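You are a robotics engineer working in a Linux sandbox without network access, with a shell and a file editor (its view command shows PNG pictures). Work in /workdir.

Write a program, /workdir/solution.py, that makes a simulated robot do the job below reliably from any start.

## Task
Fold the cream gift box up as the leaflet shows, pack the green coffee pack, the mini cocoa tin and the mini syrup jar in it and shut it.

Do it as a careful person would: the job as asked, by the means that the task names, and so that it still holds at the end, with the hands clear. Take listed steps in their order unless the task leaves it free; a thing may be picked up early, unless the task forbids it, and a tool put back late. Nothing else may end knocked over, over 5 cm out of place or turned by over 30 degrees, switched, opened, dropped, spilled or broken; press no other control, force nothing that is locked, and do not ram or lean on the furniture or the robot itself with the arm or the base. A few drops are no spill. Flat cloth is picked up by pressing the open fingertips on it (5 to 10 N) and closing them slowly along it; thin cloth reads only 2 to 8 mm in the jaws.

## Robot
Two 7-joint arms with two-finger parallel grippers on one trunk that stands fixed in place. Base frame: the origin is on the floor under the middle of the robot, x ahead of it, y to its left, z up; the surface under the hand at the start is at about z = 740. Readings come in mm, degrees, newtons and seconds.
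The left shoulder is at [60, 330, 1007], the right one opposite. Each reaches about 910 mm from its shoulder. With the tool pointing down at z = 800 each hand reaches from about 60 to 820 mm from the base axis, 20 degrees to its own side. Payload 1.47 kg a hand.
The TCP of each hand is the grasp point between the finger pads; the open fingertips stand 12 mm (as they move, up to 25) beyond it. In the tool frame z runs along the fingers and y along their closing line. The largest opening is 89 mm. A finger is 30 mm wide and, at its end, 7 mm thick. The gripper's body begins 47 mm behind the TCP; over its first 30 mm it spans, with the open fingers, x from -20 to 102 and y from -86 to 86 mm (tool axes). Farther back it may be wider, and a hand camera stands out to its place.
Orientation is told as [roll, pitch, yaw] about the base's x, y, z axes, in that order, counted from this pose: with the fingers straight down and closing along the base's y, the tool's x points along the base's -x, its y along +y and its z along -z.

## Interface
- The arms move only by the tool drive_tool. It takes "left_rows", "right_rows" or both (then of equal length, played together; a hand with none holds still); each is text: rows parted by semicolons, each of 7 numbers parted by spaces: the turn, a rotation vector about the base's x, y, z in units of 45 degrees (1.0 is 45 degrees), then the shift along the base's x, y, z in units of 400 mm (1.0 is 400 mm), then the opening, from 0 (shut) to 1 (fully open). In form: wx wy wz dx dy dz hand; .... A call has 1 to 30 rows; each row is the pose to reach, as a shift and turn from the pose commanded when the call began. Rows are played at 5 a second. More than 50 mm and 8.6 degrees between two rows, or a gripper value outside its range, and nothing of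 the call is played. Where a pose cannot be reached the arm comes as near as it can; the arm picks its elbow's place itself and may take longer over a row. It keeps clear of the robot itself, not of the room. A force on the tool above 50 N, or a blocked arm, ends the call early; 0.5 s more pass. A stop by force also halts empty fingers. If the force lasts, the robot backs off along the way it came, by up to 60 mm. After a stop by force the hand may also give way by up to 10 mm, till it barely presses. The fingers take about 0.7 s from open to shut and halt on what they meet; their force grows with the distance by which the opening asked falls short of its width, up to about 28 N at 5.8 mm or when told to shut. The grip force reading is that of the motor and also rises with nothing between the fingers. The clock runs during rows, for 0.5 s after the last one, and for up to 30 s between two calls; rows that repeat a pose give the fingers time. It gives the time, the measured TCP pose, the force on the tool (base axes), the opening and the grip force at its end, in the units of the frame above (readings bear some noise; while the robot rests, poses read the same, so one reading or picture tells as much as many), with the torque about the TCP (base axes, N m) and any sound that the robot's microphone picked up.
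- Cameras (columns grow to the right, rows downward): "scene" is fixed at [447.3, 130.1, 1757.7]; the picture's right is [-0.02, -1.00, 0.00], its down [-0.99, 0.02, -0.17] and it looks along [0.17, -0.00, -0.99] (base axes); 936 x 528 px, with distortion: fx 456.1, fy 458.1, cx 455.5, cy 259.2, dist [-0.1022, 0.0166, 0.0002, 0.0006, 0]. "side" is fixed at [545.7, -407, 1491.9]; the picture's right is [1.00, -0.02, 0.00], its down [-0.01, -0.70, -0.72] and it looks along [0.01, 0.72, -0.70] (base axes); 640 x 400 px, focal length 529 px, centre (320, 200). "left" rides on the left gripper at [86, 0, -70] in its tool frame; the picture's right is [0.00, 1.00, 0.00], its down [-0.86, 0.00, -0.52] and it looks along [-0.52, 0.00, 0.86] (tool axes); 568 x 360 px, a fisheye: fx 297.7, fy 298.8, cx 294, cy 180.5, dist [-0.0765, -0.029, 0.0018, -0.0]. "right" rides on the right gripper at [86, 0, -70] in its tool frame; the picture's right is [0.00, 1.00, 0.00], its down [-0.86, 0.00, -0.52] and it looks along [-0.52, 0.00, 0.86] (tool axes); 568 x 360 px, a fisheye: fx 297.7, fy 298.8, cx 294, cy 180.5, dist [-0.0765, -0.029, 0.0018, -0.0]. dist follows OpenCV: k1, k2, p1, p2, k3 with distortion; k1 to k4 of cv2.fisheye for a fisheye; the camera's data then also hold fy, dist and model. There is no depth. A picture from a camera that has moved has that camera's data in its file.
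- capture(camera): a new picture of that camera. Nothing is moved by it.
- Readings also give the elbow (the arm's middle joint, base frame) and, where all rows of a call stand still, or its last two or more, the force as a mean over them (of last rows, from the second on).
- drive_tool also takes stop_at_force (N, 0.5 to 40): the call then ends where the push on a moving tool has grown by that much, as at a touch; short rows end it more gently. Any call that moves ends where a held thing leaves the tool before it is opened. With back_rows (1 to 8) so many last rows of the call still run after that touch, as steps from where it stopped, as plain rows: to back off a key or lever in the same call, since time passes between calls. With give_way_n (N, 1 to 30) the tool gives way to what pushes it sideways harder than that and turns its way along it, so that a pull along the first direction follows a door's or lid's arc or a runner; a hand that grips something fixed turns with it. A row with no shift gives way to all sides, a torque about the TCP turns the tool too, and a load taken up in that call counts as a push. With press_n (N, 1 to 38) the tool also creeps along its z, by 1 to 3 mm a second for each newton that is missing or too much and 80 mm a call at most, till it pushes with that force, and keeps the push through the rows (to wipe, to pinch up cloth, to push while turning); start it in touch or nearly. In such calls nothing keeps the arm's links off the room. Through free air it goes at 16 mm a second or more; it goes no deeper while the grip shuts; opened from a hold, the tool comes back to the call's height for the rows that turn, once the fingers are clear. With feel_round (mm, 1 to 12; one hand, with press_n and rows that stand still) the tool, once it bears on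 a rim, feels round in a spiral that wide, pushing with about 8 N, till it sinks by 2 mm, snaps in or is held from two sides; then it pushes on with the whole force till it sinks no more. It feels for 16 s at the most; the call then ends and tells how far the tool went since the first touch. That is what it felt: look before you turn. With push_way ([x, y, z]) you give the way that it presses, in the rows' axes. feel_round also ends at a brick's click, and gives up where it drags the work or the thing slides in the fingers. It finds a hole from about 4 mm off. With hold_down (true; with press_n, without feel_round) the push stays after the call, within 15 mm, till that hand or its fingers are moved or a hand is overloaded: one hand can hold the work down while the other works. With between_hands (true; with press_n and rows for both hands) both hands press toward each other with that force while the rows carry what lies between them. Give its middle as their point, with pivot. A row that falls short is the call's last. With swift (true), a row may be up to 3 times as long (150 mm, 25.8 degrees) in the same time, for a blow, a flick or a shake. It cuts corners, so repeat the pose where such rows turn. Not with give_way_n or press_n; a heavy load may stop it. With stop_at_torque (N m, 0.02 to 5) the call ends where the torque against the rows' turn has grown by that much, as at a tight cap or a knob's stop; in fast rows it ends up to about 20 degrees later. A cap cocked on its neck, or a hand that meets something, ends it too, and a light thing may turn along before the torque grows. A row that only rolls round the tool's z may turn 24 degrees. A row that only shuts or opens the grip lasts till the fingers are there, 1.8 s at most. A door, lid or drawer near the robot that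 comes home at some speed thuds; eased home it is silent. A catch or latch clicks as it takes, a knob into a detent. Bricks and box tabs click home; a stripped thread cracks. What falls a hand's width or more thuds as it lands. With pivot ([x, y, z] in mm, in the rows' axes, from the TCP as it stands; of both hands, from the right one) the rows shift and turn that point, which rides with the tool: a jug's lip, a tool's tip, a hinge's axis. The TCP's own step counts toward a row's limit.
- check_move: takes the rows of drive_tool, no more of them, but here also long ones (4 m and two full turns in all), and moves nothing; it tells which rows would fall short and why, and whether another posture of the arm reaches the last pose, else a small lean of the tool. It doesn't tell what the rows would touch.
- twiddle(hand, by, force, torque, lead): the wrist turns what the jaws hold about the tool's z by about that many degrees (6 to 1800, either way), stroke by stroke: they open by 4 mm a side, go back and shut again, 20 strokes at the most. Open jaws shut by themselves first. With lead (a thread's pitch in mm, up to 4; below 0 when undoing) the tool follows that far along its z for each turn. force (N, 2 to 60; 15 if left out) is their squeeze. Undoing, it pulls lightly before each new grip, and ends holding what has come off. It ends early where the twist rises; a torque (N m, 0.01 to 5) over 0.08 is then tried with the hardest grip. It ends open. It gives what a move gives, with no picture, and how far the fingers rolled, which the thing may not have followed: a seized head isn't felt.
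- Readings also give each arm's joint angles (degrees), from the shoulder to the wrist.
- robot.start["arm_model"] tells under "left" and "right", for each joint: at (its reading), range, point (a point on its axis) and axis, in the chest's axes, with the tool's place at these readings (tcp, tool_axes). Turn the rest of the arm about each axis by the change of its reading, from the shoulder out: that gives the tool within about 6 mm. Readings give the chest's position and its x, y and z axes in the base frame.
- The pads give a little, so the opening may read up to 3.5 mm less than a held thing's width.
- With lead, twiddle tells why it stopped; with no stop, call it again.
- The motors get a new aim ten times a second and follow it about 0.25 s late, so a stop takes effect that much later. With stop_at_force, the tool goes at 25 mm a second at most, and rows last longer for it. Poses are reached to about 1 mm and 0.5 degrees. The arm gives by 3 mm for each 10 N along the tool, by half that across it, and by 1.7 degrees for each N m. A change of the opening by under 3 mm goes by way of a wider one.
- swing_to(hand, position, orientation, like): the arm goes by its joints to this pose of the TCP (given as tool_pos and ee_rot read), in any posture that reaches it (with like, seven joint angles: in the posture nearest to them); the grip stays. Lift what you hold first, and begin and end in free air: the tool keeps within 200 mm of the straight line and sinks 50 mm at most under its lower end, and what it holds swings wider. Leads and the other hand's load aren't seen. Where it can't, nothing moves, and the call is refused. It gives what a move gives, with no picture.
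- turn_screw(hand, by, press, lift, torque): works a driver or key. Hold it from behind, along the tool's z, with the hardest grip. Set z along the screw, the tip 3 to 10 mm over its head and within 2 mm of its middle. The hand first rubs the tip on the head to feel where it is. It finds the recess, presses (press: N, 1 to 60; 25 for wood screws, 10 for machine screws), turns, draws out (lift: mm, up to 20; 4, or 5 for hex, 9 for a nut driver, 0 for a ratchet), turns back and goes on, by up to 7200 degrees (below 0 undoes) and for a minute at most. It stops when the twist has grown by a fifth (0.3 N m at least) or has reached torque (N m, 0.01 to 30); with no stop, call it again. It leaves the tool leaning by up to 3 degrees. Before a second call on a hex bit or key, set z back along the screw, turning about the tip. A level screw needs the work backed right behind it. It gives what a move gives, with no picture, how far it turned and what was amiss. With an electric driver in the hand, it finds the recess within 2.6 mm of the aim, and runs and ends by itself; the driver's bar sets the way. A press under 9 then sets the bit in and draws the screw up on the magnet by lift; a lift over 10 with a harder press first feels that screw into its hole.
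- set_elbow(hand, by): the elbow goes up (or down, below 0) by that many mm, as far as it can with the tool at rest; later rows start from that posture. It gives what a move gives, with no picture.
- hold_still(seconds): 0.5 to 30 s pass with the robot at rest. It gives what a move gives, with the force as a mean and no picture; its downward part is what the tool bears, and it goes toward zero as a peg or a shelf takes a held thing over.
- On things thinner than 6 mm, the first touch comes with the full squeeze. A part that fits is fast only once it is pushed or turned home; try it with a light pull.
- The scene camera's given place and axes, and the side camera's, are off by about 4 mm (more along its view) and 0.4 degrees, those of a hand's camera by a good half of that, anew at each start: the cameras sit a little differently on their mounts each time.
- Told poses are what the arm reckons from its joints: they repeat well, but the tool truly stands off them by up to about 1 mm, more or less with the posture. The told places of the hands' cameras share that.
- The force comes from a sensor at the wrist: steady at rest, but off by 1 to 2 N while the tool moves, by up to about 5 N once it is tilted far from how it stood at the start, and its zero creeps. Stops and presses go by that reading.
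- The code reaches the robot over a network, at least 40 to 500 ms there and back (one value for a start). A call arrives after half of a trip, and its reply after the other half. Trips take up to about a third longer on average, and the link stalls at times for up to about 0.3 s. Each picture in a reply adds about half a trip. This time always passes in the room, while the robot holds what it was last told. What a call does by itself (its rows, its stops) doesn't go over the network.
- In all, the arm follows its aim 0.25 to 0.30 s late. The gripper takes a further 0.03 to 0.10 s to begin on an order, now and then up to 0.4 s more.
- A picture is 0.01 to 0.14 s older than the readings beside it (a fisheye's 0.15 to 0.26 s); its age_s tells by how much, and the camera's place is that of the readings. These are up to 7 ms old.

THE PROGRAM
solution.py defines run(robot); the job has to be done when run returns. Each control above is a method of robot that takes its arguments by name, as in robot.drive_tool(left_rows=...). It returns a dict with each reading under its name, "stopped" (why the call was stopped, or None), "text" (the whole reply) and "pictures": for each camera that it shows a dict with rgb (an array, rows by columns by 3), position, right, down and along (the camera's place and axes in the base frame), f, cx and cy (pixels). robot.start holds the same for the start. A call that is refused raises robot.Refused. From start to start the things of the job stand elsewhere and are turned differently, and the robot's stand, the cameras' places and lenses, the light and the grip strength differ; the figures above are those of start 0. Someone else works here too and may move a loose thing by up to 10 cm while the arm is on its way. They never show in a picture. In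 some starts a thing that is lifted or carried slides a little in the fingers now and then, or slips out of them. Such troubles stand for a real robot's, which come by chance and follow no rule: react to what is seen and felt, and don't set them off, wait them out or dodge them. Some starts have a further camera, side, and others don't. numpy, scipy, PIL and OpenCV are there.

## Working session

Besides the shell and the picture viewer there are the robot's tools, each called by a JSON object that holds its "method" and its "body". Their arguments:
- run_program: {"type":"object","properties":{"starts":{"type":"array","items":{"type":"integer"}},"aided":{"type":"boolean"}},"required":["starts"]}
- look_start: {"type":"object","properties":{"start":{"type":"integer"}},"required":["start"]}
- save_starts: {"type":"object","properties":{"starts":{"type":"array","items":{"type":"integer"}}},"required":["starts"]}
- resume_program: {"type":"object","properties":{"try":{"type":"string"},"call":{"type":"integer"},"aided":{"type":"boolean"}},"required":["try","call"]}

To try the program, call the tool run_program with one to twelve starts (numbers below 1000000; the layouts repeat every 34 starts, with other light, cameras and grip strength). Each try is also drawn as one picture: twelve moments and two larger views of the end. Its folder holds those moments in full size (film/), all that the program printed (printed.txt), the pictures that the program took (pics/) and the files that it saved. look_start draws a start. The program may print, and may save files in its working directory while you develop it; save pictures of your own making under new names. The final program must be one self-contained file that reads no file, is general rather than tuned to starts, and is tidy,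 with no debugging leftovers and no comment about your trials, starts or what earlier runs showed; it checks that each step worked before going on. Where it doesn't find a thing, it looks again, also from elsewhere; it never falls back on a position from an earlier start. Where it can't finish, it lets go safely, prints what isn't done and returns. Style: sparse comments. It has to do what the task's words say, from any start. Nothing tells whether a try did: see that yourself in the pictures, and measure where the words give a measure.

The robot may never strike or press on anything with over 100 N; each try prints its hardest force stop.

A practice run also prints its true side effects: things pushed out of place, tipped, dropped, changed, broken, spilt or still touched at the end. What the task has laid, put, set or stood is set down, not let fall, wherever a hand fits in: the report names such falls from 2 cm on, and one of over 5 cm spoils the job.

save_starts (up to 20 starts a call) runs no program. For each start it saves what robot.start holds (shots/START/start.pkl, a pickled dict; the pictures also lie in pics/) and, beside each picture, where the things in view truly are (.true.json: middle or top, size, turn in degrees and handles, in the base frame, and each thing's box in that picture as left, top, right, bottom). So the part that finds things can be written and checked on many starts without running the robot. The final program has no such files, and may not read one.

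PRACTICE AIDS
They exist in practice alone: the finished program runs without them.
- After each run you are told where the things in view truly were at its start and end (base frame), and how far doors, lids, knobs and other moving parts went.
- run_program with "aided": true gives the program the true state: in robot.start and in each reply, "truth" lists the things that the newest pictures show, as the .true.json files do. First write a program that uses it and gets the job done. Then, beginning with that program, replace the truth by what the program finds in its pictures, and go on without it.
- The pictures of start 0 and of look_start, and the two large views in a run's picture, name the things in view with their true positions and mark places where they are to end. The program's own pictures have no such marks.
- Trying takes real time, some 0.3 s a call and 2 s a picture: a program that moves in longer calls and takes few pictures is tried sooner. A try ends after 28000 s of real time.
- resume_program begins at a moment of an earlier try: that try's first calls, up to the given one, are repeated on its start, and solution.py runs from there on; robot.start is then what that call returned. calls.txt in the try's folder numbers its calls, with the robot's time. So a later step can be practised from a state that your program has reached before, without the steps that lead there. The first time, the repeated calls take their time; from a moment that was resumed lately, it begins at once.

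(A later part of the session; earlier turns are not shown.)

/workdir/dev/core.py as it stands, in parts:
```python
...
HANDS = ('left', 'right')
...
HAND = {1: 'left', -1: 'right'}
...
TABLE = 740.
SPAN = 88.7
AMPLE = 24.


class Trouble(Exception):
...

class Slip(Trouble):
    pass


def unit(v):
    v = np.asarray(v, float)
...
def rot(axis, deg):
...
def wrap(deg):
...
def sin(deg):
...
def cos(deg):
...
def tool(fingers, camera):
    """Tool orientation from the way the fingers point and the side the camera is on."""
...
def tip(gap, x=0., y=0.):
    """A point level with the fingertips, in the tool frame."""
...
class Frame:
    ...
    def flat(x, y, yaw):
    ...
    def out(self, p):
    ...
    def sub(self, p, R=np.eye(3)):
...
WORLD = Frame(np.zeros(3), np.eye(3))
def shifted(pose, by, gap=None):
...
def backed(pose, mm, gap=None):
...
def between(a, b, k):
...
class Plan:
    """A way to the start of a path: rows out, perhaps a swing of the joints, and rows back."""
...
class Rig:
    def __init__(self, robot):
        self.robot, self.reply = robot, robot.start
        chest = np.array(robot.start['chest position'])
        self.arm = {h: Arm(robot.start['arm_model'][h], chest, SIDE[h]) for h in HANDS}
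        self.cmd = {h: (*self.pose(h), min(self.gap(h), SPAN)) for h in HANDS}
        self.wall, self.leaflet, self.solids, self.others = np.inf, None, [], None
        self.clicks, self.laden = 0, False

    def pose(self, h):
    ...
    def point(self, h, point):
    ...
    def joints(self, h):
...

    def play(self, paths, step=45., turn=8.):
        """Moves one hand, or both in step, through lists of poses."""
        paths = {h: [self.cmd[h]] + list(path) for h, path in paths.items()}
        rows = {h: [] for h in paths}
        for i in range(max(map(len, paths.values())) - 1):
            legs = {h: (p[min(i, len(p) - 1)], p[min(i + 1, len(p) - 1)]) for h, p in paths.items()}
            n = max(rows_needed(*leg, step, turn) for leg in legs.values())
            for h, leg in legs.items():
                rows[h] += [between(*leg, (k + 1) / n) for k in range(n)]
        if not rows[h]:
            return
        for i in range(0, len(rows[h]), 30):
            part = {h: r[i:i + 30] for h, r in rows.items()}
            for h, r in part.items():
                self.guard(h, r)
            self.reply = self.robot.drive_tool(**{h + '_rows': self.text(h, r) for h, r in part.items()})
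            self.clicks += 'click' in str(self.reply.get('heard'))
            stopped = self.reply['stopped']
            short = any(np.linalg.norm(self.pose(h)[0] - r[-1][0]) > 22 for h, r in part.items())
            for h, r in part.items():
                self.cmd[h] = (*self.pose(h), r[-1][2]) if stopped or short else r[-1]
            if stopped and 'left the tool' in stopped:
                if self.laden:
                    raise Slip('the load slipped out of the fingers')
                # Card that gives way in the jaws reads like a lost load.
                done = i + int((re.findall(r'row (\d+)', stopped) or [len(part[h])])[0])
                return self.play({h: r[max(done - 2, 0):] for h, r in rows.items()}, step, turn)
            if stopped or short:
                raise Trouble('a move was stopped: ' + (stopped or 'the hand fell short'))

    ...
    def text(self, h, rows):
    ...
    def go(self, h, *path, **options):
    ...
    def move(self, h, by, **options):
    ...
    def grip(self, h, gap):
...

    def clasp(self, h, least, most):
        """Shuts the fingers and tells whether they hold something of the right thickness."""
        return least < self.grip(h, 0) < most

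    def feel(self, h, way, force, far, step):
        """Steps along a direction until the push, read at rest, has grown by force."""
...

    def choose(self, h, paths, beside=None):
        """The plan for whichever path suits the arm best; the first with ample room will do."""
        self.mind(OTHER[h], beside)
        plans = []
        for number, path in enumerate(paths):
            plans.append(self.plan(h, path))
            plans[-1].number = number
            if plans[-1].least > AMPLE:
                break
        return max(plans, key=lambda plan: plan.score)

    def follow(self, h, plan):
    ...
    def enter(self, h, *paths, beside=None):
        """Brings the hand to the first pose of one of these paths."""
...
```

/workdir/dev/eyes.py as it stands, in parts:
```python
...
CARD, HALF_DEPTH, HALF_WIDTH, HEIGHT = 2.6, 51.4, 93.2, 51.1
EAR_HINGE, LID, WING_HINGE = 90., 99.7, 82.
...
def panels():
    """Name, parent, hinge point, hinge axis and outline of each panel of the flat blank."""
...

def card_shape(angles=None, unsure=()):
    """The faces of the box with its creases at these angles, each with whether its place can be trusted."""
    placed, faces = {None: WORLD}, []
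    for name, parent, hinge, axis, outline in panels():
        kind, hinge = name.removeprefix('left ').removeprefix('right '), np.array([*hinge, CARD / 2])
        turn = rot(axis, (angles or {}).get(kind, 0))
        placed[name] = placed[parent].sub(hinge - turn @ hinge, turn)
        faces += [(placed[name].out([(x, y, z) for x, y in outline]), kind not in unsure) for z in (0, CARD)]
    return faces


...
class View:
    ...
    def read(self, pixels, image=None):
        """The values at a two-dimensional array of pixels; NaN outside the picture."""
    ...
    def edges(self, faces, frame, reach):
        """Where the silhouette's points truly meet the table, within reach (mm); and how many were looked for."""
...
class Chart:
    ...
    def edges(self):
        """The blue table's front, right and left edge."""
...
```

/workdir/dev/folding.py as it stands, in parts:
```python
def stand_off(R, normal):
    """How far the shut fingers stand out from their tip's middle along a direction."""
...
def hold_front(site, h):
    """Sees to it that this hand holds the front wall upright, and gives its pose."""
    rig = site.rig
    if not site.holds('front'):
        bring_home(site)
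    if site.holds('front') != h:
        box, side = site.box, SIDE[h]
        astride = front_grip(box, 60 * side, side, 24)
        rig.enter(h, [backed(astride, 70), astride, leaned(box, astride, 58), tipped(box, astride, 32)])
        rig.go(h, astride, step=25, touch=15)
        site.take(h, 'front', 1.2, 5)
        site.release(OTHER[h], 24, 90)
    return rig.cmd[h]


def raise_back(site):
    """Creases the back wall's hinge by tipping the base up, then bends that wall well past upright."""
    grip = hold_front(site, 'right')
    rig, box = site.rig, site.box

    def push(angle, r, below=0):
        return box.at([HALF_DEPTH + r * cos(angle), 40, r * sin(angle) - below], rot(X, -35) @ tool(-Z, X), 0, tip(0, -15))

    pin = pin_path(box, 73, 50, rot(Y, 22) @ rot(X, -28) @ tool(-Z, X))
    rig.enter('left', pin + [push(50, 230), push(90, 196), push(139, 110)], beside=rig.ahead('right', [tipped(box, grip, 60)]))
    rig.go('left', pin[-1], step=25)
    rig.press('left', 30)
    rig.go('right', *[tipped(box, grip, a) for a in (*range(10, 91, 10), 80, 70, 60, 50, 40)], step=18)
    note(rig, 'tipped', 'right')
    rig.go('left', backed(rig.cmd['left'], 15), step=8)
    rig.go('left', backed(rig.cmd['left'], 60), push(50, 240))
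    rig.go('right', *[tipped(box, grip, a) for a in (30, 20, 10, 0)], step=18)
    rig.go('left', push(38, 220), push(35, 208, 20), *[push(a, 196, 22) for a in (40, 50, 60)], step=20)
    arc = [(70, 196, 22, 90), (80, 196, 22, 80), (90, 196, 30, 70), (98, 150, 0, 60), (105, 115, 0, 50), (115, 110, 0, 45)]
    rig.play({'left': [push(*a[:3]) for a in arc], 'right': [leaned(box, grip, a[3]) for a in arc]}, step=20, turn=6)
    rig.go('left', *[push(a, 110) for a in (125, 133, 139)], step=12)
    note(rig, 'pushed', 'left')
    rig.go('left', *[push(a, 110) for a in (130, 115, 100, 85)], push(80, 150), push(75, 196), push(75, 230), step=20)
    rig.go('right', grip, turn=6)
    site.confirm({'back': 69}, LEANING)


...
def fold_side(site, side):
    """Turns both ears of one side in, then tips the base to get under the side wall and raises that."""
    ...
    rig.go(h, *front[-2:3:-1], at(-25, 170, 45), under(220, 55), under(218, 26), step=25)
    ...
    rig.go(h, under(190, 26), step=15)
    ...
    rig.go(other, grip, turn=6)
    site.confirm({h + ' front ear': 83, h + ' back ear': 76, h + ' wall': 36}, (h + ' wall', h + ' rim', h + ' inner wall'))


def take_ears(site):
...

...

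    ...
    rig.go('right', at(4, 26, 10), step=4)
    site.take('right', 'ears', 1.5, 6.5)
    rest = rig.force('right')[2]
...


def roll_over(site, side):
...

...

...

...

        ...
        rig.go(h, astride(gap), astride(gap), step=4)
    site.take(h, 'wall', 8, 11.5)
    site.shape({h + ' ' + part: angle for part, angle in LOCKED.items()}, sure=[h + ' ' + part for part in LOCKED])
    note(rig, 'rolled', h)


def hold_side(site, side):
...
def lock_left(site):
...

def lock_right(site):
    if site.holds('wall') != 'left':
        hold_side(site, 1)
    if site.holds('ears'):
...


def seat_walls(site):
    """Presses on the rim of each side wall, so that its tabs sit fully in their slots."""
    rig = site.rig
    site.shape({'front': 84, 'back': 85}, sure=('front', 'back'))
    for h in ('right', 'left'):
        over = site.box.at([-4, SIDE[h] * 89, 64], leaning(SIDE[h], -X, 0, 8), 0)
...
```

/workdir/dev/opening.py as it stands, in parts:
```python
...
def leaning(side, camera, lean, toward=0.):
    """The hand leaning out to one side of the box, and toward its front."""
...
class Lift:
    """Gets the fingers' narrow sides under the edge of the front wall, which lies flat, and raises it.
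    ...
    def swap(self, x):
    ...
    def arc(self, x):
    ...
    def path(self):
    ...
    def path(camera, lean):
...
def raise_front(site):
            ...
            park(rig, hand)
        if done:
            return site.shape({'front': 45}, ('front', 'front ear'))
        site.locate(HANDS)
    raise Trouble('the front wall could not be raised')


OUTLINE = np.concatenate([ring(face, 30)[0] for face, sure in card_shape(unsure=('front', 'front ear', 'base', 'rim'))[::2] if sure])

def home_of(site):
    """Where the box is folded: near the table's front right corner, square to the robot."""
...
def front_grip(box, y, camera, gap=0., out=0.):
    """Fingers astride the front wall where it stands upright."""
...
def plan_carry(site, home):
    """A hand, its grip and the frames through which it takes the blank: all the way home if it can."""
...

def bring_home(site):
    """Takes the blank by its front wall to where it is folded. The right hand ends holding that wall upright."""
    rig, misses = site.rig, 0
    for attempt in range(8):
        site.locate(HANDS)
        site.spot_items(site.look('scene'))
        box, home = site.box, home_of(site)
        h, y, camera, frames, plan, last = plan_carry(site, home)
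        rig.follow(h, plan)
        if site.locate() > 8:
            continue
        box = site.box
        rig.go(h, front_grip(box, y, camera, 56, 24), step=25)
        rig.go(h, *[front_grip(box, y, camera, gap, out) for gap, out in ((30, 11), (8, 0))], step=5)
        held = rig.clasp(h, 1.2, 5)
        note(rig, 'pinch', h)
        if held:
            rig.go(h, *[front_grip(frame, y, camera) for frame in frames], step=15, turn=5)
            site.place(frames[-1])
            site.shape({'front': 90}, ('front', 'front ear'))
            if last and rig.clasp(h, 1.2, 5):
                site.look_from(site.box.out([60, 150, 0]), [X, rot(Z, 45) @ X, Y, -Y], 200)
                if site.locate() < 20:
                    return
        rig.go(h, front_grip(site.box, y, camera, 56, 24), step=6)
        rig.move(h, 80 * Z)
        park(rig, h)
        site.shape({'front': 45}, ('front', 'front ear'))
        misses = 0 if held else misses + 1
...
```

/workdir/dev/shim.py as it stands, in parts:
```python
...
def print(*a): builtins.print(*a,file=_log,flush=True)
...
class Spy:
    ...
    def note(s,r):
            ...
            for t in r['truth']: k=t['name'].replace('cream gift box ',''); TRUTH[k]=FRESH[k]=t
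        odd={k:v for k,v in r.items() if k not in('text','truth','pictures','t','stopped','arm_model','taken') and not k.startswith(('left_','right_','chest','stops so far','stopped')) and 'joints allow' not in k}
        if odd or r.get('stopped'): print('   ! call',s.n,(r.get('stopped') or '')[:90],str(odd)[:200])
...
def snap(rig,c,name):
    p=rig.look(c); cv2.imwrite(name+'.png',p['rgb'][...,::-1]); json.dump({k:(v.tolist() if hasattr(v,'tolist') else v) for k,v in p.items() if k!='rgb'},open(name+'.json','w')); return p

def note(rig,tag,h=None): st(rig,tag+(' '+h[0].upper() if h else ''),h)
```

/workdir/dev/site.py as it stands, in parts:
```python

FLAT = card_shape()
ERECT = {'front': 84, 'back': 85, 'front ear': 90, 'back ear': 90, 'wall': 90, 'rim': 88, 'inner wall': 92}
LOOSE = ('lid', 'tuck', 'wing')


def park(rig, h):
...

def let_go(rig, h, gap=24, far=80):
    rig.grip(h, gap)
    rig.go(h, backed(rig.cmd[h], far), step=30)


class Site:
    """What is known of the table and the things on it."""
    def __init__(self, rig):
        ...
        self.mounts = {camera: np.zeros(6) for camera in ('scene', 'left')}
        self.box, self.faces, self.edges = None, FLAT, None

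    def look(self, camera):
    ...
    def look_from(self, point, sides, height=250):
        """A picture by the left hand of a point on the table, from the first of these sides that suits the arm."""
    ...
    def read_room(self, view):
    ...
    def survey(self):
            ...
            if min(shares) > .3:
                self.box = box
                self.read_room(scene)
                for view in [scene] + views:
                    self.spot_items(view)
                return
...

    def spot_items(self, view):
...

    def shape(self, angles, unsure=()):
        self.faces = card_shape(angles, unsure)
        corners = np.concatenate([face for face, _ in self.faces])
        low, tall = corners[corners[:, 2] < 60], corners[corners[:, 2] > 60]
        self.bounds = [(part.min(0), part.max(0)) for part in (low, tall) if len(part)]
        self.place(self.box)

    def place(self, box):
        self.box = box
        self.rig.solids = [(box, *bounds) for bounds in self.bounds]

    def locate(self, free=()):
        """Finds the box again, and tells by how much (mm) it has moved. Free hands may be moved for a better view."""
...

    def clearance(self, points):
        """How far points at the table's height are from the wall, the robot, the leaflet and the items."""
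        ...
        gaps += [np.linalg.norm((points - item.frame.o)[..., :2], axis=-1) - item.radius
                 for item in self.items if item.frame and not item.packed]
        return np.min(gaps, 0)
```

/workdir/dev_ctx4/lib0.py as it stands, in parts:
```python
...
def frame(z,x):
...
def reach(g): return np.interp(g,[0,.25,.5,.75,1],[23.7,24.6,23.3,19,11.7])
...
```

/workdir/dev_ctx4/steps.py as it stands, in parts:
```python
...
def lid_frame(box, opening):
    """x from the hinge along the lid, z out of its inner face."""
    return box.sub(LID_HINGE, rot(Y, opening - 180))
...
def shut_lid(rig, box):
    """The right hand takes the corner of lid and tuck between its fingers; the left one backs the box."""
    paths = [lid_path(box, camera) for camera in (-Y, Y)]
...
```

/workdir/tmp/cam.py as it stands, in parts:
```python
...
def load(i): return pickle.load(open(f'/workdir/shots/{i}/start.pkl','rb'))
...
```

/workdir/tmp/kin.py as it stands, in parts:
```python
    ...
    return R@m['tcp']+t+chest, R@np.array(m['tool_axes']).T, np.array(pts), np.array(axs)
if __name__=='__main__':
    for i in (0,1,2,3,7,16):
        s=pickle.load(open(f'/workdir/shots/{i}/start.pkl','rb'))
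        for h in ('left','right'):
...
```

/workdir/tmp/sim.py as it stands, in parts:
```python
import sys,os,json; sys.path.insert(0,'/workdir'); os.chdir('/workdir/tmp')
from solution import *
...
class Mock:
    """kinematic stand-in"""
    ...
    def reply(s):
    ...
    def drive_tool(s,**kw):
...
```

```bash
cd /workdir; cat > dev/packing.py <<'E'


def grasp(frame, item, lean, width, floor=0.):
    """The left hand astride an item that stands at a frame, leaning to that frame's -x."""
    return frame.at([0, 0, floor + item.size[2] - 14], leaning(1, -X, 0, lean), min(width + 20, SPAN))


def slot_of(site, item):
    return site.box.sub([*item.slot, 0])


def carry_path(site, pick, put):
    """Low, and round the open lid."""
    gate = site.box.at([-25, 265, 0], np.eye(3), 0)[0]
    up, over = shifted(pick, CARRY * Z), shifted(put, CARRY * Z)
    share = np.linalg.norm(gate - up[0]) / (np.linalg.norm(gate - up[0]) + np.linalg.norm(gate - over[0]))
    return [up, (np.r_[gate[:2], up[0][2]], between(up, over, share)[1], up[2]), over]


def grasps(site, item, turns, leans):
    """The ways to take an item (heading, lean, width) that keep fingers and camera off its neighbours, roomiest first."""
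    found = []
    for turn, lean in itertools.product(turns, leans):
        heading = wrap(turn + (site.box.yaw if item.round else item.frame.yaw))
        width = item.size[0] if turn % 180 else item.size[1]
        points = [(x, y * (width / 2 + 20), 0) for x in (-22, 0, 15) for y in (-1, 1)]
        points += [(x, y, 0) for x in (-100, -130) for y in (-22, 22)] * (lean > 20)
        room = site.clearance(Frame.flat(*item.frame.o[:2], heading).out(points), item).min()
        if room > 0:
            found.append((min(room, 12) - .3 * lean - .03 * abs(wrap(heading - site.box.yaw - 30)), heading, lean, width))
    return [way[1:] for way in sorted(found, reverse=True)]


def free_spot(site, item):
    """A clear place beside the box, within easy reach."""
    spots = [site.box.out([x, y, 0]) for x in range(-40, 161, 20) for y in range(220, 341, 20)]
    return max((spot for spot in spots if spot[0] > site.edges[0] + 50),
               key=lambda spot: min(site.clearance(spot, item), 95) - .1 * np.linalg.norm(spot - site.box.out([0, 260, 0])))


def plan_pick(site, item):
    """A grasp and a plan that take an item to its slot, or else to a spot where it is easier to take."""
    options = []
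    for direct in (True, False):
        turns = range(0, 360, 30) if item.round else range(0, 360, 180 if direct else 90)
        ways, paths = grasps(site, item, turns, (16, 26) if direct else (5, 16, 28, 40))[:8], []
        spots = [None if direct else Frame.flat(*free_spot(site, item)[:2], 0 if width == item.size[1] else 80) for _, _, width in ways]
        for (heading, lean, width), spot in zip(ways, spots):
            pick = grasp(Frame.flat(*item.frame.o[:2], heading), item, lean, width)
            put = grasp(spot or slot_of(site, item), item, lean, width)
            carry = carry_path(site, pick, put) if direct else [shifted(pose, CARRY * Z) for pose in (pick, put)]
            paths.append([shifted(pick, HOVER * Z), pick, *carry, put])
        if paths:
            plan = site.rig.choose('left', paths, enough=12)
            options.append((min(plan.least, 12) + 4 * direct, plan, ways[plan.number], spots[plan.number]))
            if plan.least > 8:
                break
    if not options:
        raise Trouble('there is no room to take the ' + item.name)
    return max(options, key=lambda option: option[0])[1:]


def set_down(site, put, width):
    """Lowers the load until it bears, lets go and backs off."""
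    rig = site.rig
    rig.go('left', shifted(put, 22 * Z, 0), step=12, touch=8)
    if rig.feel('left', -Z, 2, 32, 2) is None:
        raise Trouble('the load met no floor')
    note(rig, 'down at %.1f' % (rig.cmd['left'][0] - put[0])[2], 'left')
    rig.laden = False
    rig.grip('left', width + 7)
    rig.go('left', backed(rig.cmd['left'], 90), step=20)


def pack(site, item):
    rig = site.rig
    for attempt in range(6):
        site.find(item)
        plan, (heading, lean, width), spot = plan_pick(site, item)
        rig.follow('left', plan)
        before = item.frame
        if not site.spot(item, site.look('left')):
            park(rig, 'left')
            continue
        turn = 0 if item.round else wrap(2 * (item.frame.yaw - before.yaw)) / 2
        if np.linalg.norm(item.frame.o - before.o) > 12 or abs(turn) > 12:
            continue
        pick = grasp(Frame.flat(*item.frame.o[:2], heading + turn), item, lean, width)
        rig.go('left', shifted(pick, 50 * Z), step=25)
        rig.go('left', pick, step=12, touch=8)
        if not rig.clasp('left', width - 5, width + 4):
            note(rig, 'missed', 'left')
            let_go(rig, 'left', pick[2], HOVER)
            continue
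        rig.laden = True
        if spot:
            put = grasp(spot, item, lean, width)
            rig.go('left', *[shifted(pose, CARRY * Z, 0) for pose in (pick, put)], step=25)
            set_down(site, put, width)
            continue
        carry = carry_path(site, pick, grasp(slot_of(site, item), item, lean, width, CARD))
        rig.go('left', *[shifted(pose, 0, 0) for pose in carry[:2]], step=25)
        site.locate()
        put = grasp(slot_of(site, item), item, lean, width, CARD)
        rig.go('left', shifted(put, CARRY * Z, 0), step=25)
        if abs(rig.gap('left') - width) > 6:
            raise Slip('the %s is no longer in the fingers' % item.name)
        set_down(site, put, width)
        item.packed = True
        return
    raise Trouble('the %s could not be taken' % item.name)
E
cat > dev/closing.py <<'E'


def lid_frame(box, opening):
    """x from the hinge along the lid, z out of its inner face."""
    return box.sub([HALF_DEPTH + HEIGHT * cos(85), 0, CARD / 2 + HEIGHT * sin(85)], rot(Y, opening - 180))


def tuck_frame(box, angle):
    return lid_frame(box, 95).sub([LID, 0, 0], rot(Y, -angle))


def bend_tuck(site):
    """Bends the tuck flap just so far that its spring will hold the lid shut."""
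    hold_side(site, 1)
    rig, box = site.rig, site.box

    def at(angle, gap, y=-58):
        return tuck_frame(box, angle).at([24, y, 0], tool(Y, -X), gap)

    start = site.angles.get('tuck', 0)
    rig.enter('right', [at(start, 36, -150), at(start, 36), at(60, 0), at(114, 0)])
    rig.go('right', at(start, 36), step=20, touch=10)
    site.take('right', 'tuck', 1.2, 5)
    rig.go('right', *[at(a, 0) for a in (15, 30, 45, 60, 75, 90, 102, 114, 100, 85, 70, 58) if a > start])
    site.shape({'tuck': 58})
    site.release('right', 30, 95)
    site.release('left', 24, 50)


def fold_wing(site, side):
    """Folds a wing flat onto the lid, so that it springs back to square. The other hand holds the lid by its tuck."""
    site.locate()
    rig, h, other = site.rig, HAND[side], HAND[-side]
    lid = lid_frame(site.box, 95)

    def at(angle):
        along, normal = cos(angle) * side * Y + sin(angle) * Z, cos(angle) * Z - sin(angle) * side * Y
        yaw = np.interp(angle, [0, 90, 170], [-15, 0, 25])
        R = tool(-side * Y - np.tan(np.radians(yaw)) * Z - .2 * X, X)
        return lid.at([58, side * WING_HINGE, 0] + 31 * along - (stand_off(R, normal) + CARD / 2) * normal, R, 0)

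    sweep = [at(a) for a in (-25, *range(0, 161, 20), 170, 180)]
    astride = tuck_frame(site.box, 58).at([9, side * 40, 0], tool(-X, -side * Y), 32)
    rig.enter(other, [backed(astride, 60), astride])
    rig.go(other, astride, step=25, touch=10)
    site.take(other, 'tuck', 1.2, 5)
    rig.move(other, -3 * Z)
    rig.enter(h, [backed(sweep[0], 50)] + sweep)
    rig.go(h, *sweep, step=10, turn=5)
    note(rig, 'wing', h)
    rig.go(h, *sweep[-2:3:-1], step=20)
    rig.go(h, backed(rig.cmd[h], 60), step=25)
    site.release(other, 24, 60)
    park(rig, other)
    site.confirm({h + ' wing': 92})


def lid_path(box, camera):
    def slant(opening):
        return np.clip(40, 65 - opening, 97 - opening)

    def at(opening, x, z, gap, finger):
        R = tool([-cos(slant(opening)), 0, sin(slant(opening))], camera)
        return lid_frame(box, opening).at([x, 10, z], R, gap, tip(gap, 0, finger * np.sign(R[2, 1]) * gap / 2))

    def corner(opening, bend, wide=0.):
        gap = (27 * sin(bend) + CARD) / cos(slant(opening)) + wide
        return at(opening, LID + 27 * cos(bend) + CARD / 2, 27 * sin(bend), gap, 1)

    take = [backed(corner(95, 56, 16), 55), corner(95, 56, 16), corner(95, 75, 10), corner(93, 90, 4)]
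    swing = [corner(opening, 100) for opening in (85, 75, 65, 55, 45, 36, 29, 23, 18)]
    return take + swing + [at(opening, LID - 30, -CARD / 2, 60, -1) for opening in (17, 8, 0)]


def shut_lid(site):
    """The right hand takes the corner of lid and tuck between its fingers; the left one backs the box."""
    site.locate()
    rig, box = site.rig, site.box
    plan = rig.enter('right', *[lid_path(box, camera) for camera in (-Y, Y)])
    R = rot(Z, -25) @ leaning(1, X, 60, -15)
    stop = box.at([HALF_DEPTH + 4.5 + stand_off(R, -X), 22, 33], R, 0)
    way = [shifted(stop, box.R @ by) for by in ([25, 50, 50], [12, 0, 0], [0, 0, 0])]
    rig.enter('left', way, beside=plan)
    rig.go('left', *way[1:], step=20)
    rig.go('right', *plan.path[1:-3], step=9, turn=4)
    note(rig, 'lid', 'right')
    rig.go('right', *plan.path[-3:], step=6, turn=4, touch=30)
    note(rig, 'lid', 'right')
    rig.go('right', backed(rig.cmd['right'], 50), step=12)
    rig.go('left', *way[1::-1], step=20)
    site.shape({'back': 91, 'lid': 88, 'tuck': 92})


def check_lid(site):
    """Feels the lid's height near its front edge."""
    rig = site.rig
    over = site.box.at([-30, 0, 78], leaning(-1, -Y, 0), 0)
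    rig.enter('right', [backed(over, 30), over])
    rig.go('right', over, step=20, touch=5)
    if rig.feel('right', -Z, 1.5, 30, 1.5) is None:
        raise Trouble('the lid was not felt')
    height = rig.point('right', tip(0))[2] - TABLE
    note(rig, 'lid at %.1f' % height, 'right')
    rig.go('right', backed(over, 30))
    if height > 62:
        raise Trouble('the lid is not shut')
E
cat > dev/main.py <<'E'


def steps_for(site):
    return [('find the box', site.survey),
            ('raise the front wall', lambda: raise_front(site)),
            ('raise the back wall', lambda: raise_back(site)),
            ('turn in the left ears', lambda: fold_side(site, 1)),
            ('turn in the right ears', lambda: fold_side(site, -1)),
            ('lock the left wall', lambda: lock_left(site)),
            ('lock the right wall', lambda: lock_right(site)),
            ('seat the side walls', lambda: seat_walls(site)),
            *[('pack the ' + item.name, lambda item=item: pack(site, item)) for item in site.items],
            ('bend the tuck flap', lambda: bend_tuck(site)),
            ('fold the right wing', lambda: fold_wing(site, -1)),
            ('fold the left wing', lambda: fold_wing(site, 1)),
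            ('shut the lid', lambda: shut_lid(site)),
            ('check the lid', lambda: check_lid(site))]


def stand_back(site):
    """Sets down any load, lets go and takes both hands away."""
    rig = site.rig
    for h in HANDS:
        try:
            if h == 'left' and rig.laden and rig.gap(h) > 20:
                rig.feel(h, -Z, 2, 90, 3)
            rig.laden = False
            if site.held.get(h) or rig.cmd[h][2] == 0 < rig.gap(h) - 1:
                rig.grip(h, min(rig.gap(h) + 18, SPAN))
            site.held.pop(h, None)
            if rig.cmd[h][0][2] < TABLE + 240:
                rig.go(h, backed(rig.cmd[h], 70), step=15)
        except (Trouble, rig.robot.Refused) as trouble:
            print('While letting go:', trouble)
    for h in HANDS:
        try:
            park(rig, h)
        except (Trouble, rig.robot.Refused) as trouble:
            print('While moving away:', trouble)


def run(robot):
    site = Site(Rig(robot))
    steps = steps_for(site)
    for number, (name, step) in enumerate(steps):
        for attempt in range(3):
            try:
                note(site.rig, '== ' + name)
                step()
                break
            except (Trouble, robot.Refused) as trouble:
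                print('Trouble in the step "%s": %s' % (name, trouble))
                stand_back(site)
        else:
            print('Not done:', ', '.join(name for name, _ in steps[number:]))
            return
    stand_back(site)
    print('The box is folded, packed and shut.')
E
```

```text
(no output)
```

```bash
cd /workdir; python3 - <<'P'
import re
def sub(f,*pairs):
    s=open(f).read()
    for a,b in pairs:
        assert a in s,(f,a)
        s=s.replace(a,b)
    open(f,'w').write(s)
sub('dev/core.py',
("        self.clicks, self.laden = 0, False\n","        self.held = {}\n"),
('''    def play(self, paths, step=45., turn=8.):
        """Moves one hand, or both in step, through lists of poses."""
''','''    def play(self, paths, step=45., turn=8., touch=None):
        """Moves one hand, or both in step, through lists of poses. A push that grows by touch (N) is an error."""
'''),
('''            self.reply = self.robot.drive_tool(**{h + '_rows': self.text(h, r) for h, r in part.items()})
            self.clicks += 'click' in str(self.reply.get('heard'))
''','''            self.reply = self.robot.drive_tool(**{h + '_rows': self.text(h, r) for h, r in part.items()},
                                               **({'stop_at_force': touch} if touch else {}))
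'''),
('''            if stopped and 'left the tool' in stopped:
                if self.laden:
                    raise Slip('the load slipped out of the fingers')
''','''            for hand, (what, least) in list(self.held.items()):
                if self.gap(hand) < least:
                    del self.held[hand]
                    raise Trouble('the %s slipped out of the fingers' % what)
            if stopped and 'left the tool' in stopped:
'''),
("for h, r in rows.items()}, step, turn)","for h, r in rows.items()}, step, turn, touch)"),
('''    def clasp(self, h, least, most):
        """Shuts the fingers and tells whether they hold something of the right thickness."""
        return least < self.grip(h, 0) < most
''','''    def take(self, h, what, least, most):
        """Shuts the fingers on something whose thickness lies between these bounds."""
        gap = self.grip(h, 0)
        note(self, 'take ' + what, h)
        self.held[h] = what, min(gap, least)
        if not least < gap < most:
            raise Trouble('the %s is not in the fingers: they read %.1f mm' % (what, gap))

    def holder(self, what):
        return next((h for h, held in self.held.items() if held[0] == what), None)

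    def release(self, h, gap, far):
        self.held.pop(h, None)
        self.grip(h, gap)
        self.go(h, backed(self.cmd[h], far), step=25)
'''),
('''class Slip(Trouble):
    pass


''',''),
('''    def choose(self, h, paths, beside=None):
        """The plan for whichever path suits the arm best; the first with ample room will do."""''',
'''    def ahead(self, h, path):
        return Plan(0, 0, [self.cmd[h]] + path, self.joints(h), [])

    def choose(self, h, paths, beside=None, enough=AMPLE):
        """The plan for whichever path suits the arm best; the first with enough room will do."""'''),
("            if plans[-1].least > AMPLE:","            if plans[-1].least > enough:"),
("AMPLE = 24.\n","AMPLE = 24.\nCARRY, HOVER = 68., 100.\n"),
)
sub('dev/eyes.py',
('''def card_shape(angles=None, unsure=()):
    """The faces of the box with its creases at these angles, each with whether its place can be trusted."""
    placed, faces = {None: WORLD}, []
    for name, parent, hinge, axis, outline in panels():
        kind, hinge = name.removeprefix('left ').removeprefix('right '), np.array([*hinge, CARD / 2])
        turn = rot(axis, (angles or {}).get(kind, 0))
        placed[name] = placed[parent].sub(hinge - turn @ hinge, turn)
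        faces += [(placed[name].out([(x, y, z) for x, y in outline]), kind not in unsure) for z in (0, CARD)]
''','''def card_shape(angles, loose=()):
    """The faces of the box with its creases at these angles, each with whether it hangs on no loose crease."""
    placed, firm, faces = {None: WORLD}, {None: True}, []
    for name, parent, hinge, axis, outline in panels():
        hinge, turn = np.array([*hinge, CARD / 2]), rot(axis, angles.get(name, 0))
        placed[name], firm[name] = placed[parent].sub(hinge - turn @ hinge, turn), firm[parent] and name not in loose
        faces += [(placed[name].out([(x, y, z) for x, y in outline]), firm[name]) for z in (0, CARD)]
'''))
sub('dev/site.py',
('''FLAT = card_shape()
ERECT = {'front': 84, 'back': 85, 'front ear': 90, 'back ear': 90, 'wall': 90, 'rim': 88, 'inner wall': 92}
LOOSE = ('lid', 'tuck', 'wing')
''','''FLAT = card_shape({})
LOCKED = {'front ear': 90, 'back ear': 90, 'wall': 90, 'rim': 88, 'inner wall': 92}
'''),
('''def let_go(rig, h, gap=24, far=80):
    rig.grip(h, gap)
    rig.go(h, backed(rig.cmd[h], far), step=30)


''',''),
("self.box, self.faces, self.edges = None, FLAT, None","self.box, self.faces, self.edges = None, FLAT, None\n        self.angles, self.loose = {}, set()"),
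('''                self.box = box
                self.read_room(scene)
''','''                self.box = box
                self.shape({})
                self.read_room(scene)
'''),
('''    def shape(self, angles, unsure=()):
        self.faces = card_shape(angles, unsure)
        corners = np.concatenate([face for face, _ in self.faces])
        low, tall = corners[corners[:, 2] < 60], corners[corners[:, 2] > 60]
        self.bounds = [(part.min(0), part.max(0)) for part in (low, tall) if len(part)]
        self.place(self.box)

    def place(self, box):
        self.box = box
        self.rig.solids = [(box, *bounds) for bounds in self.bounds]
''','''    def find(self, item):
        """Finds an item on the table, looking from several places if need be."""
        if self.spot(item, self.look('scene')):
            return
        front, _, left = self.edges
        places = [item.frame.o] * bool(item.frame) + [np.array([front + x, left - 170]) for x in (100, 250, 380)]
        for place in places:
            view, _ = self.look_from(place, [-X, -Y, X])
            if self.spot(item, view) or self.spot(item, self.look('scene')):
                return
        raise Trouble('the %s was not found' % item.name)

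    def shape(self, angles):
        self.angles.update(angles)
        self.faces = card_shape(self.angles, self.loose)
        self.place(self.box)

    def confirm(self, angles):
        """Notes new angles of the creases, unless the pictures still show the old ones."""
        views = [self.look('scene'), self.look('left')]
        old, new = (sum(len(view.edges(card_shape(shape), self.box, 3)[0]) for view in views)
                    for shape in (self.angles, {**self.angles, **angles}))
        note(self.rig, 'confirm %d -> %d' % (old, new))
        if old > new + 15:
            raise Trouble('the card is not bent: ' + ', '.join(angles))
        self.shape(angles)

    def place(self, box):
        corners = np.concatenate([face for face, _ in self.faces])
        parts = corners[corners[:, 2] < 60], corners[corners[:, 2] > 60]
        self.box, self.rig.solids = box, [(box, part.min(0), part.max(0)) for part in parts if len(part)]
'''),
("def clearance(self, points):","def clearance(self, points, ignored=None):"),
("if item.frame and not item.packed]","if item.frame and not item.packed and item is not ignored]"),
)
sub('dev/opening.py',
('''        if done:
            return site.shape({'front': 45}, ('front', 'front ear'))
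''','''        if done:
            site.loose.add('front')
            return site.confirm({'front': 45})
'''),
("card_shape(unsure=('front', 'front ear', 'base', 'rim'))[::2] if sure])","card_shape({}, ['front'])[::2] if sure])"),
)
s=open('dev/opening.py').read()
s=s[:s.index('def bring_home')]+'''def bring_home(site):
    """Takes the box by its front wall to where it is folded. The right hand ends holding that wall upright."""
    rig = site.rig
    for attempt in range(8):
        site.shape({'front': 45})
        site.locate(HANDS)
        site.spot_items(site.look('scene'))
        h, y, camera, frames, plan, last = plan_carry(site, home_of(site))
        rig.follow(h, plan)
        if site.locate() > 8:
            continue
        box = site.box
        rig.go(h, front_grip(box, y, camera, 56, 24), step=25, touch=15)
        rig.go(h, *[front_grip(box, y, camera, gap, out) for gap, out in ((30, 11), (8, 0))], step=5)
        rig.take(h, 'front wall', 1.2, 5)
        rig.go(h, *[front_grip(frame, y, camera) for frame in frames], step=15, turn=5)
        site.place(frames[-1])
        site.shape({'front': 90})
        if last:
            site.look_from(site.box.out([60, 150, 0]), [X, rot(Z, 45) @ X, Y, -Y], 200)
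            if site.locate() < 20:
                return
        rig.held.pop(h)
        rig.go(h, front_grip(frames[-1], y, camera, 56, 24), step=6)
        rig.move(h, 80 * Z)
        park(rig, h)
    raise Trouble('the box could not be brought to a place for folding')
'''
open('dev/opening.py','w').write(s)
for f in('dev/folding.py','dev/closing.py'):
    s=open(f).read()
    s=s.replace('site.take(','rig.take(').replace('site.release(','rig.release(').replace('site.holds(','rig.holder(').replace("'front', 1.2","'front wall', 1.2").replace("holder('front')","holder('front wall')").replace("'wall', 8","'side wall', 8").replace("holder('wall')","holder('side wall')").replace("'tuck', 1.2","'tuck flap', 1.2").replace("'ears', 1.5","'pair of ears', 1.5").replace("holder('ears')","holder('pair of ears')")
    open(f,'w').write(s)
sub('dev/folding.py',
("    site.confirm({'back': 69}, LEANING)","    site.loose.add('lid')\n    site.confirm({'back': 69})"),
(", h + ' wall': 36}, (h + ' wall', h + ' rim', h + ' inner wall'))",", h + ' wall': 36})"),
(", sure=[h + ' ' + part for part in LOCKED])",")"),
("    site.shape({'front': 84, 'back': 85}, sure=('front', 'back'))\n","    site.loose.discard('front')\n    site.shape({'front': 84, 'back': 85})\n"),
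("def lock_right(site):\n","def lock_right(site):\n    rig = site.rig\n"),
)
sub('dev/packing.py',
("    rig.laden = False\n    rig.grip('left', width + 7)\n    rig.go('left', backed(rig.cmd['left'], 90), step=20)\n","    rig.release('left', width + 7, 90)\n"),
('''        if not rig.clasp('left', width - 5, width + 4):
            note(rig, 'missed', 'left')
            let_go(rig, 'left', pick[2], HOVER)
            continue
        rig.laden = True
''','''        rig.take('left', item.name, width - 5, width + 4)
'''),
('''        if abs(rig.gap('left') - width) > 6:
            raise Slip('the %s is no longer in the fingers' % item.name)
''',''))
sub('dev/main.py',
('''            if h == 'left' and rig.laden and rig.gap(h) > 20:
                rig.feel(h, -Z, 2, 90, 3)
            rig.laden = False
            if site.held.get(h) or rig.cmd[h][2] == 0 < rig.gap(h) - 1:
                rig.grip(h, min(rig.gap(h) + 18, SPAN))
            site.held.pop(h, None)
            if rig.cmd[h][0][2] < TABLE + 240:
                rig.go(h, backed(rig.cmd[h], 70), step=15)
''','''            if h in rig.held and rig.gap(h) > 20:
                rig.feel(h, -Z, 2, 90, 3)
            if h in rig.held:
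                rig.release(h, min(rig.gap(h) + 18, SPAN), 70)
            elif rig.cmd[h][0][2] < TABLE + 150:
                rig.go(h, backed(rig.cmd[h], 70), step=15)
'''))
sub('dev/shim.py',("p=rig.look(c);","p=rig.robot.capture(camera=c)['pictures'][c];"),
("'stopped','arm_model','taken')","'stopped','arm_model','taken','age_s')"))
P
cat > mk.sh <<'E'
#!/bin/bash
# dev build: optional stdin replaces run()
cd /workdir; cat dev/core.py dev/eyes.py dev/site.py dev/opening.py dev/folding.py dev/packing.py dev/closing.py dev/main.py dev/shim.py > solution.py
if [ "$1" = - ]; then cat > tmp/run.txt; cat tmp/run.txt >> solution.py; else cat >> solution.py <<'Q'
_run=run
def run(robot): _run(Spy(robot))
Q
fi; python3 -m py_compile solution.py
E
./mk.sh; python3 -m pyflakes solution.py 2>/dev/null | head
cat > tmp/mock.py <<'E'
import sys,pickle,time,io,traceback; sys.path.insert(0,'/workdir/tmp')
from sim import *
import solution as S
L=pickle.load(open('/workdir/tmp/layouts.pkl','rb'))
L[23]['leaflet']=(815,196,5); L[25]['leaflet']=(820,130,0)
def mock(i,verbose=False,until=None):
    l=L[i]; start=pickle.load(open(f'/workdir/shots/{i}/start.pkl','rb')); out=[]; cur=['']; worst={}
    def note(rig,tag,h=None):
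        if tag.startswith('=='): cur[0]=tag[3:]
        if tag.startswith('plan'):
            v=int(tag.split()[3]); worst[cur[0]]=min(worst.get(cur[0],99),v)
        if verbose: print(tag,h or '','t%.0f'%rig.robot.t)
    S.note=note; S.print=lambda *a: out.append(' '.join(map(str,a))) if not verbose else print(*a)
    def survey(s):
        s.edges=l['edges']; s.rig.wall=l['edges'][2]; S.park(s.rig,'right'); s.rig.leaflet=Frame.flat(*l['leaflet']); s.box=Frame.flat(*l['box'])
        sides=[-X,-Y,X,Y]
        for _ in range(2):
            v,k=s.look_from(s.box.out([50,0,0]),sides); sides=[sides[k-2],sides[k-1],sides[k-3]] if len(sides)==4 else sides
        s.shape({})
        for it,p in zip(s.items,l['items']): it.frame=Frame.flat(p[0],p[1],p[2]+90)
    T=S.Site
    T.survey=survey; T.look=lambda s,c:None; T.locate=lambda s,free=():0.; T.spot_items=lambda s,v:None; T.spot=lambda s,i,v:True; T.confirm=lambda s,a:s.shape(a)
    def feel(s,h,way,force,far,step): s.move(h,way*(22 if far==32 else 21 if far==30 else 8 if far==14 else 3)); return force
    def take(s,h,what,a,b): s.grip(h,0); s.held[h]=what,-1
    S.Rig.feel=feel; S.Rig.take=take; S.Rig.press=lambda s,h,f:None
    def lrun(s,rig,h,push): rig.go(h,s.low(20,8),s.low(-7),s.low(5),*s.swap(5),*s.arc(5)); return True
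    S.Lift.run=lrun
    if not hasattr(S,'_sd'): S._sd=S.set_down
    def sd(site,put,width):
        h=site.rig.held['left'][0]; S._sd(site,put,width); it=[k for k in site.items if k.name==h][0]
        if np.linalg.norm((put[0]-site.box.o)[:2])>130:
            p=put[0]+put[1]@tip(put[2]); a=np.degrees(np.arctan2(-put[1][1,0],-put[1][0,0])); it.frame=Frame.flat(p[0],p[1],a+(90 if width>60 else 0)); out.append('relay '+h)
    S.set_down=sd
    m=Mock(start); site=S.Site(S.Rig(m)); t0=time.time()
    for name,step in S.steps_for(site):
        note(site.rig,'== '+name)
        try: step()
        except S.Trouble as e:
            out.append('FAIL %s: %s'%(name,e))
            if 'seat' in name and 'did not' in str(e): out.pop(); continue
            if verbose: traceback.print_exc()
            break
        if name==until: break
    return site,'%2d home %s t%.0f cpu%.0f low %s %s'%(i,site.box.o[:2].round(),m.t,time.time()-t0,{k:v for k,v in worst.items() if v<12},out)
if __name__=='__main__':
    if sys.argv[1]=='v': print(mock(int(sys.argv[2]),True)[1])
    else:
        import multiprocessing as mp
        def f(i): return mock(i)[1]
        with mp.Pool(2) as p:
            for r in p.imap(f,range(34) if sys.argv[1]=='all' else map(int,sys.argv[1:])): print(r,flush=True)
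E
export OMP_NUM_THREADS=1 OPENBLAS_NUM_THREADS=1; time python3 tmp/mock.py v 0
```

```text
== find the box  t0
plan 0 least 57 swing right t0
plan 0 least 41 swing left t8
plan 0 least 58 left t15
== raise the front wall  t20
plan 0 least 46 swing right t20
plan 0 least 43 left t29
level 0.9 right t36
lifted right t41
plan 0 least 38 swing left t44
plan 0 least 52 swing right t51
== raise the back wall  t59Traceback (most recent call last):
  File "/workdir/tmp/mock.py", line 46, in <module>
    if sys.argv[1]=='v': print(mock(int(sys.argv[2]),True)[1])
                               ~~~~^^^^^^^^^^^^^^^^^^^^^^^
  File "/workdir/tmp/mock.py", line 37, in mock
    try: step()
         ~~~~^^
  File "/workdir/solution.py", line 1518, in <lambda>
    ('raise the back wall', lambda: raise_back(site)),
                                    ~~~~~~~~~~^^^^^^
  File "/workdir/solution.py", line 1132, in raise_back
    grip = hold_front(site, 'right')
  File "/workdir/solution.py", line 1119, in hold_front
    bring_home(site)
    ~~~~~~~~~~^^^^^^
  File "/workdir/solution.py", line 1088, in bring_home
    h, y, camera, frames, plan, last = plan_carry(site, home_of(site))
                                       ~~~~~~~~~~^^^^^^^^^^^^^^^^^^^^^
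  File "/workdir/solution.py", line 1060, in plan_carry
    routes = [route(site, home, t) for t in [turn] + [turn - 360 * np.sign(turn)] * (abs(turn) > 140)]
                                                     ~~~~~~~~~~~~~~~~~~~~~~~~~~~~~^~~~~~~~~~~~~~~~~~~
TypeError: can't multiply sequence by non-int of type 'numpy.bool'

real	0m1.253s
user	0m1.018s
sys	0m0.086s
```

```bash
cd /workdir; sed -i 's/\* (abs(turn) > 140)\]/* int(abs(turn) > 140)]/' dev/opening.py; ./mk.sh; export OMP_NUM_THREADS=1 OPENBLAS_NUM_THREADS=1; time python3 tmp/mock.py v 0
```

```text
== find the box  t0
plan 0 least 57 swing right t0
plan 0 least 41 swing left t8
plan 0 least 58 left t15
== raise the front wall  t20
plan 0 least 46 swing right t20
plan 0 least 43 left t29
level 0.9 right t36
lifted right t41
plan 0 least 38 swing left t44
plan 0 least 52 swing right t51
== raise the back wall  t59
plan 0 least 44 swing right t59
plan 0 least 39 left t74
plan 0 least 47 swing left t78
tipped right t90
pushed left t102
== turn in the left ears  t108
plan 0 least 46 swing left t108
rear left t121
front left t127
risen left t138
== turn in the right ears  t143
plan 0 least -9 left t143
 0 home [472. -39.] t143 cpu2 low {'turn in the right ears': -9} ['FAIL turn in the right ears: the left arm has no room for its next move']Traceback (most recent call last):
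  File "/workdir/tmp/mock.py", line 37, in mock
    try: step()
         ~~~~^^
  File "/workdir/solution.py", line 1520, in <lambda>
    ('turn in the right ears', lambda: fold_side(site, -1)),
                                       ~~~~~~~~~^^^^^^^^^^
  File "/workdir/solution.py", line 1174, in fold_side
    grip = hold_front(site, other)
  File "/workdir/solution.py", line 1123, in hold_front
    rig.enter(h, [backed(astride, 70), astride, leaned(box, astride, 58), tipped(box, astride, 32)])
    ~~~~~~~~~^^^^^^^^^^^^^^^^^^^^^^^^^^^^^^^^^^^^^^^^^^^^^^^^^^^^^^^^^^^^^^^^^^^^^^^^^^^^^^^^^^^^^^^
  File "/workdir/solution.py", line 431, in enter
    return self.follow(h, self.choose(h, paths, beside))
           ~~~~~~~~~~~^^^^^^^^^^^^^^^^^^^^^^^^^^^^^^^^^^
  File "/workdir/solution.py", line 422, in follow
    raise Trouble('the %s arm has no room for its next move' % h)
solution.Trouble: the left arm has no room for its next move

real	0m2.368s
user	0m2.285s
sys	0m0.080s
```

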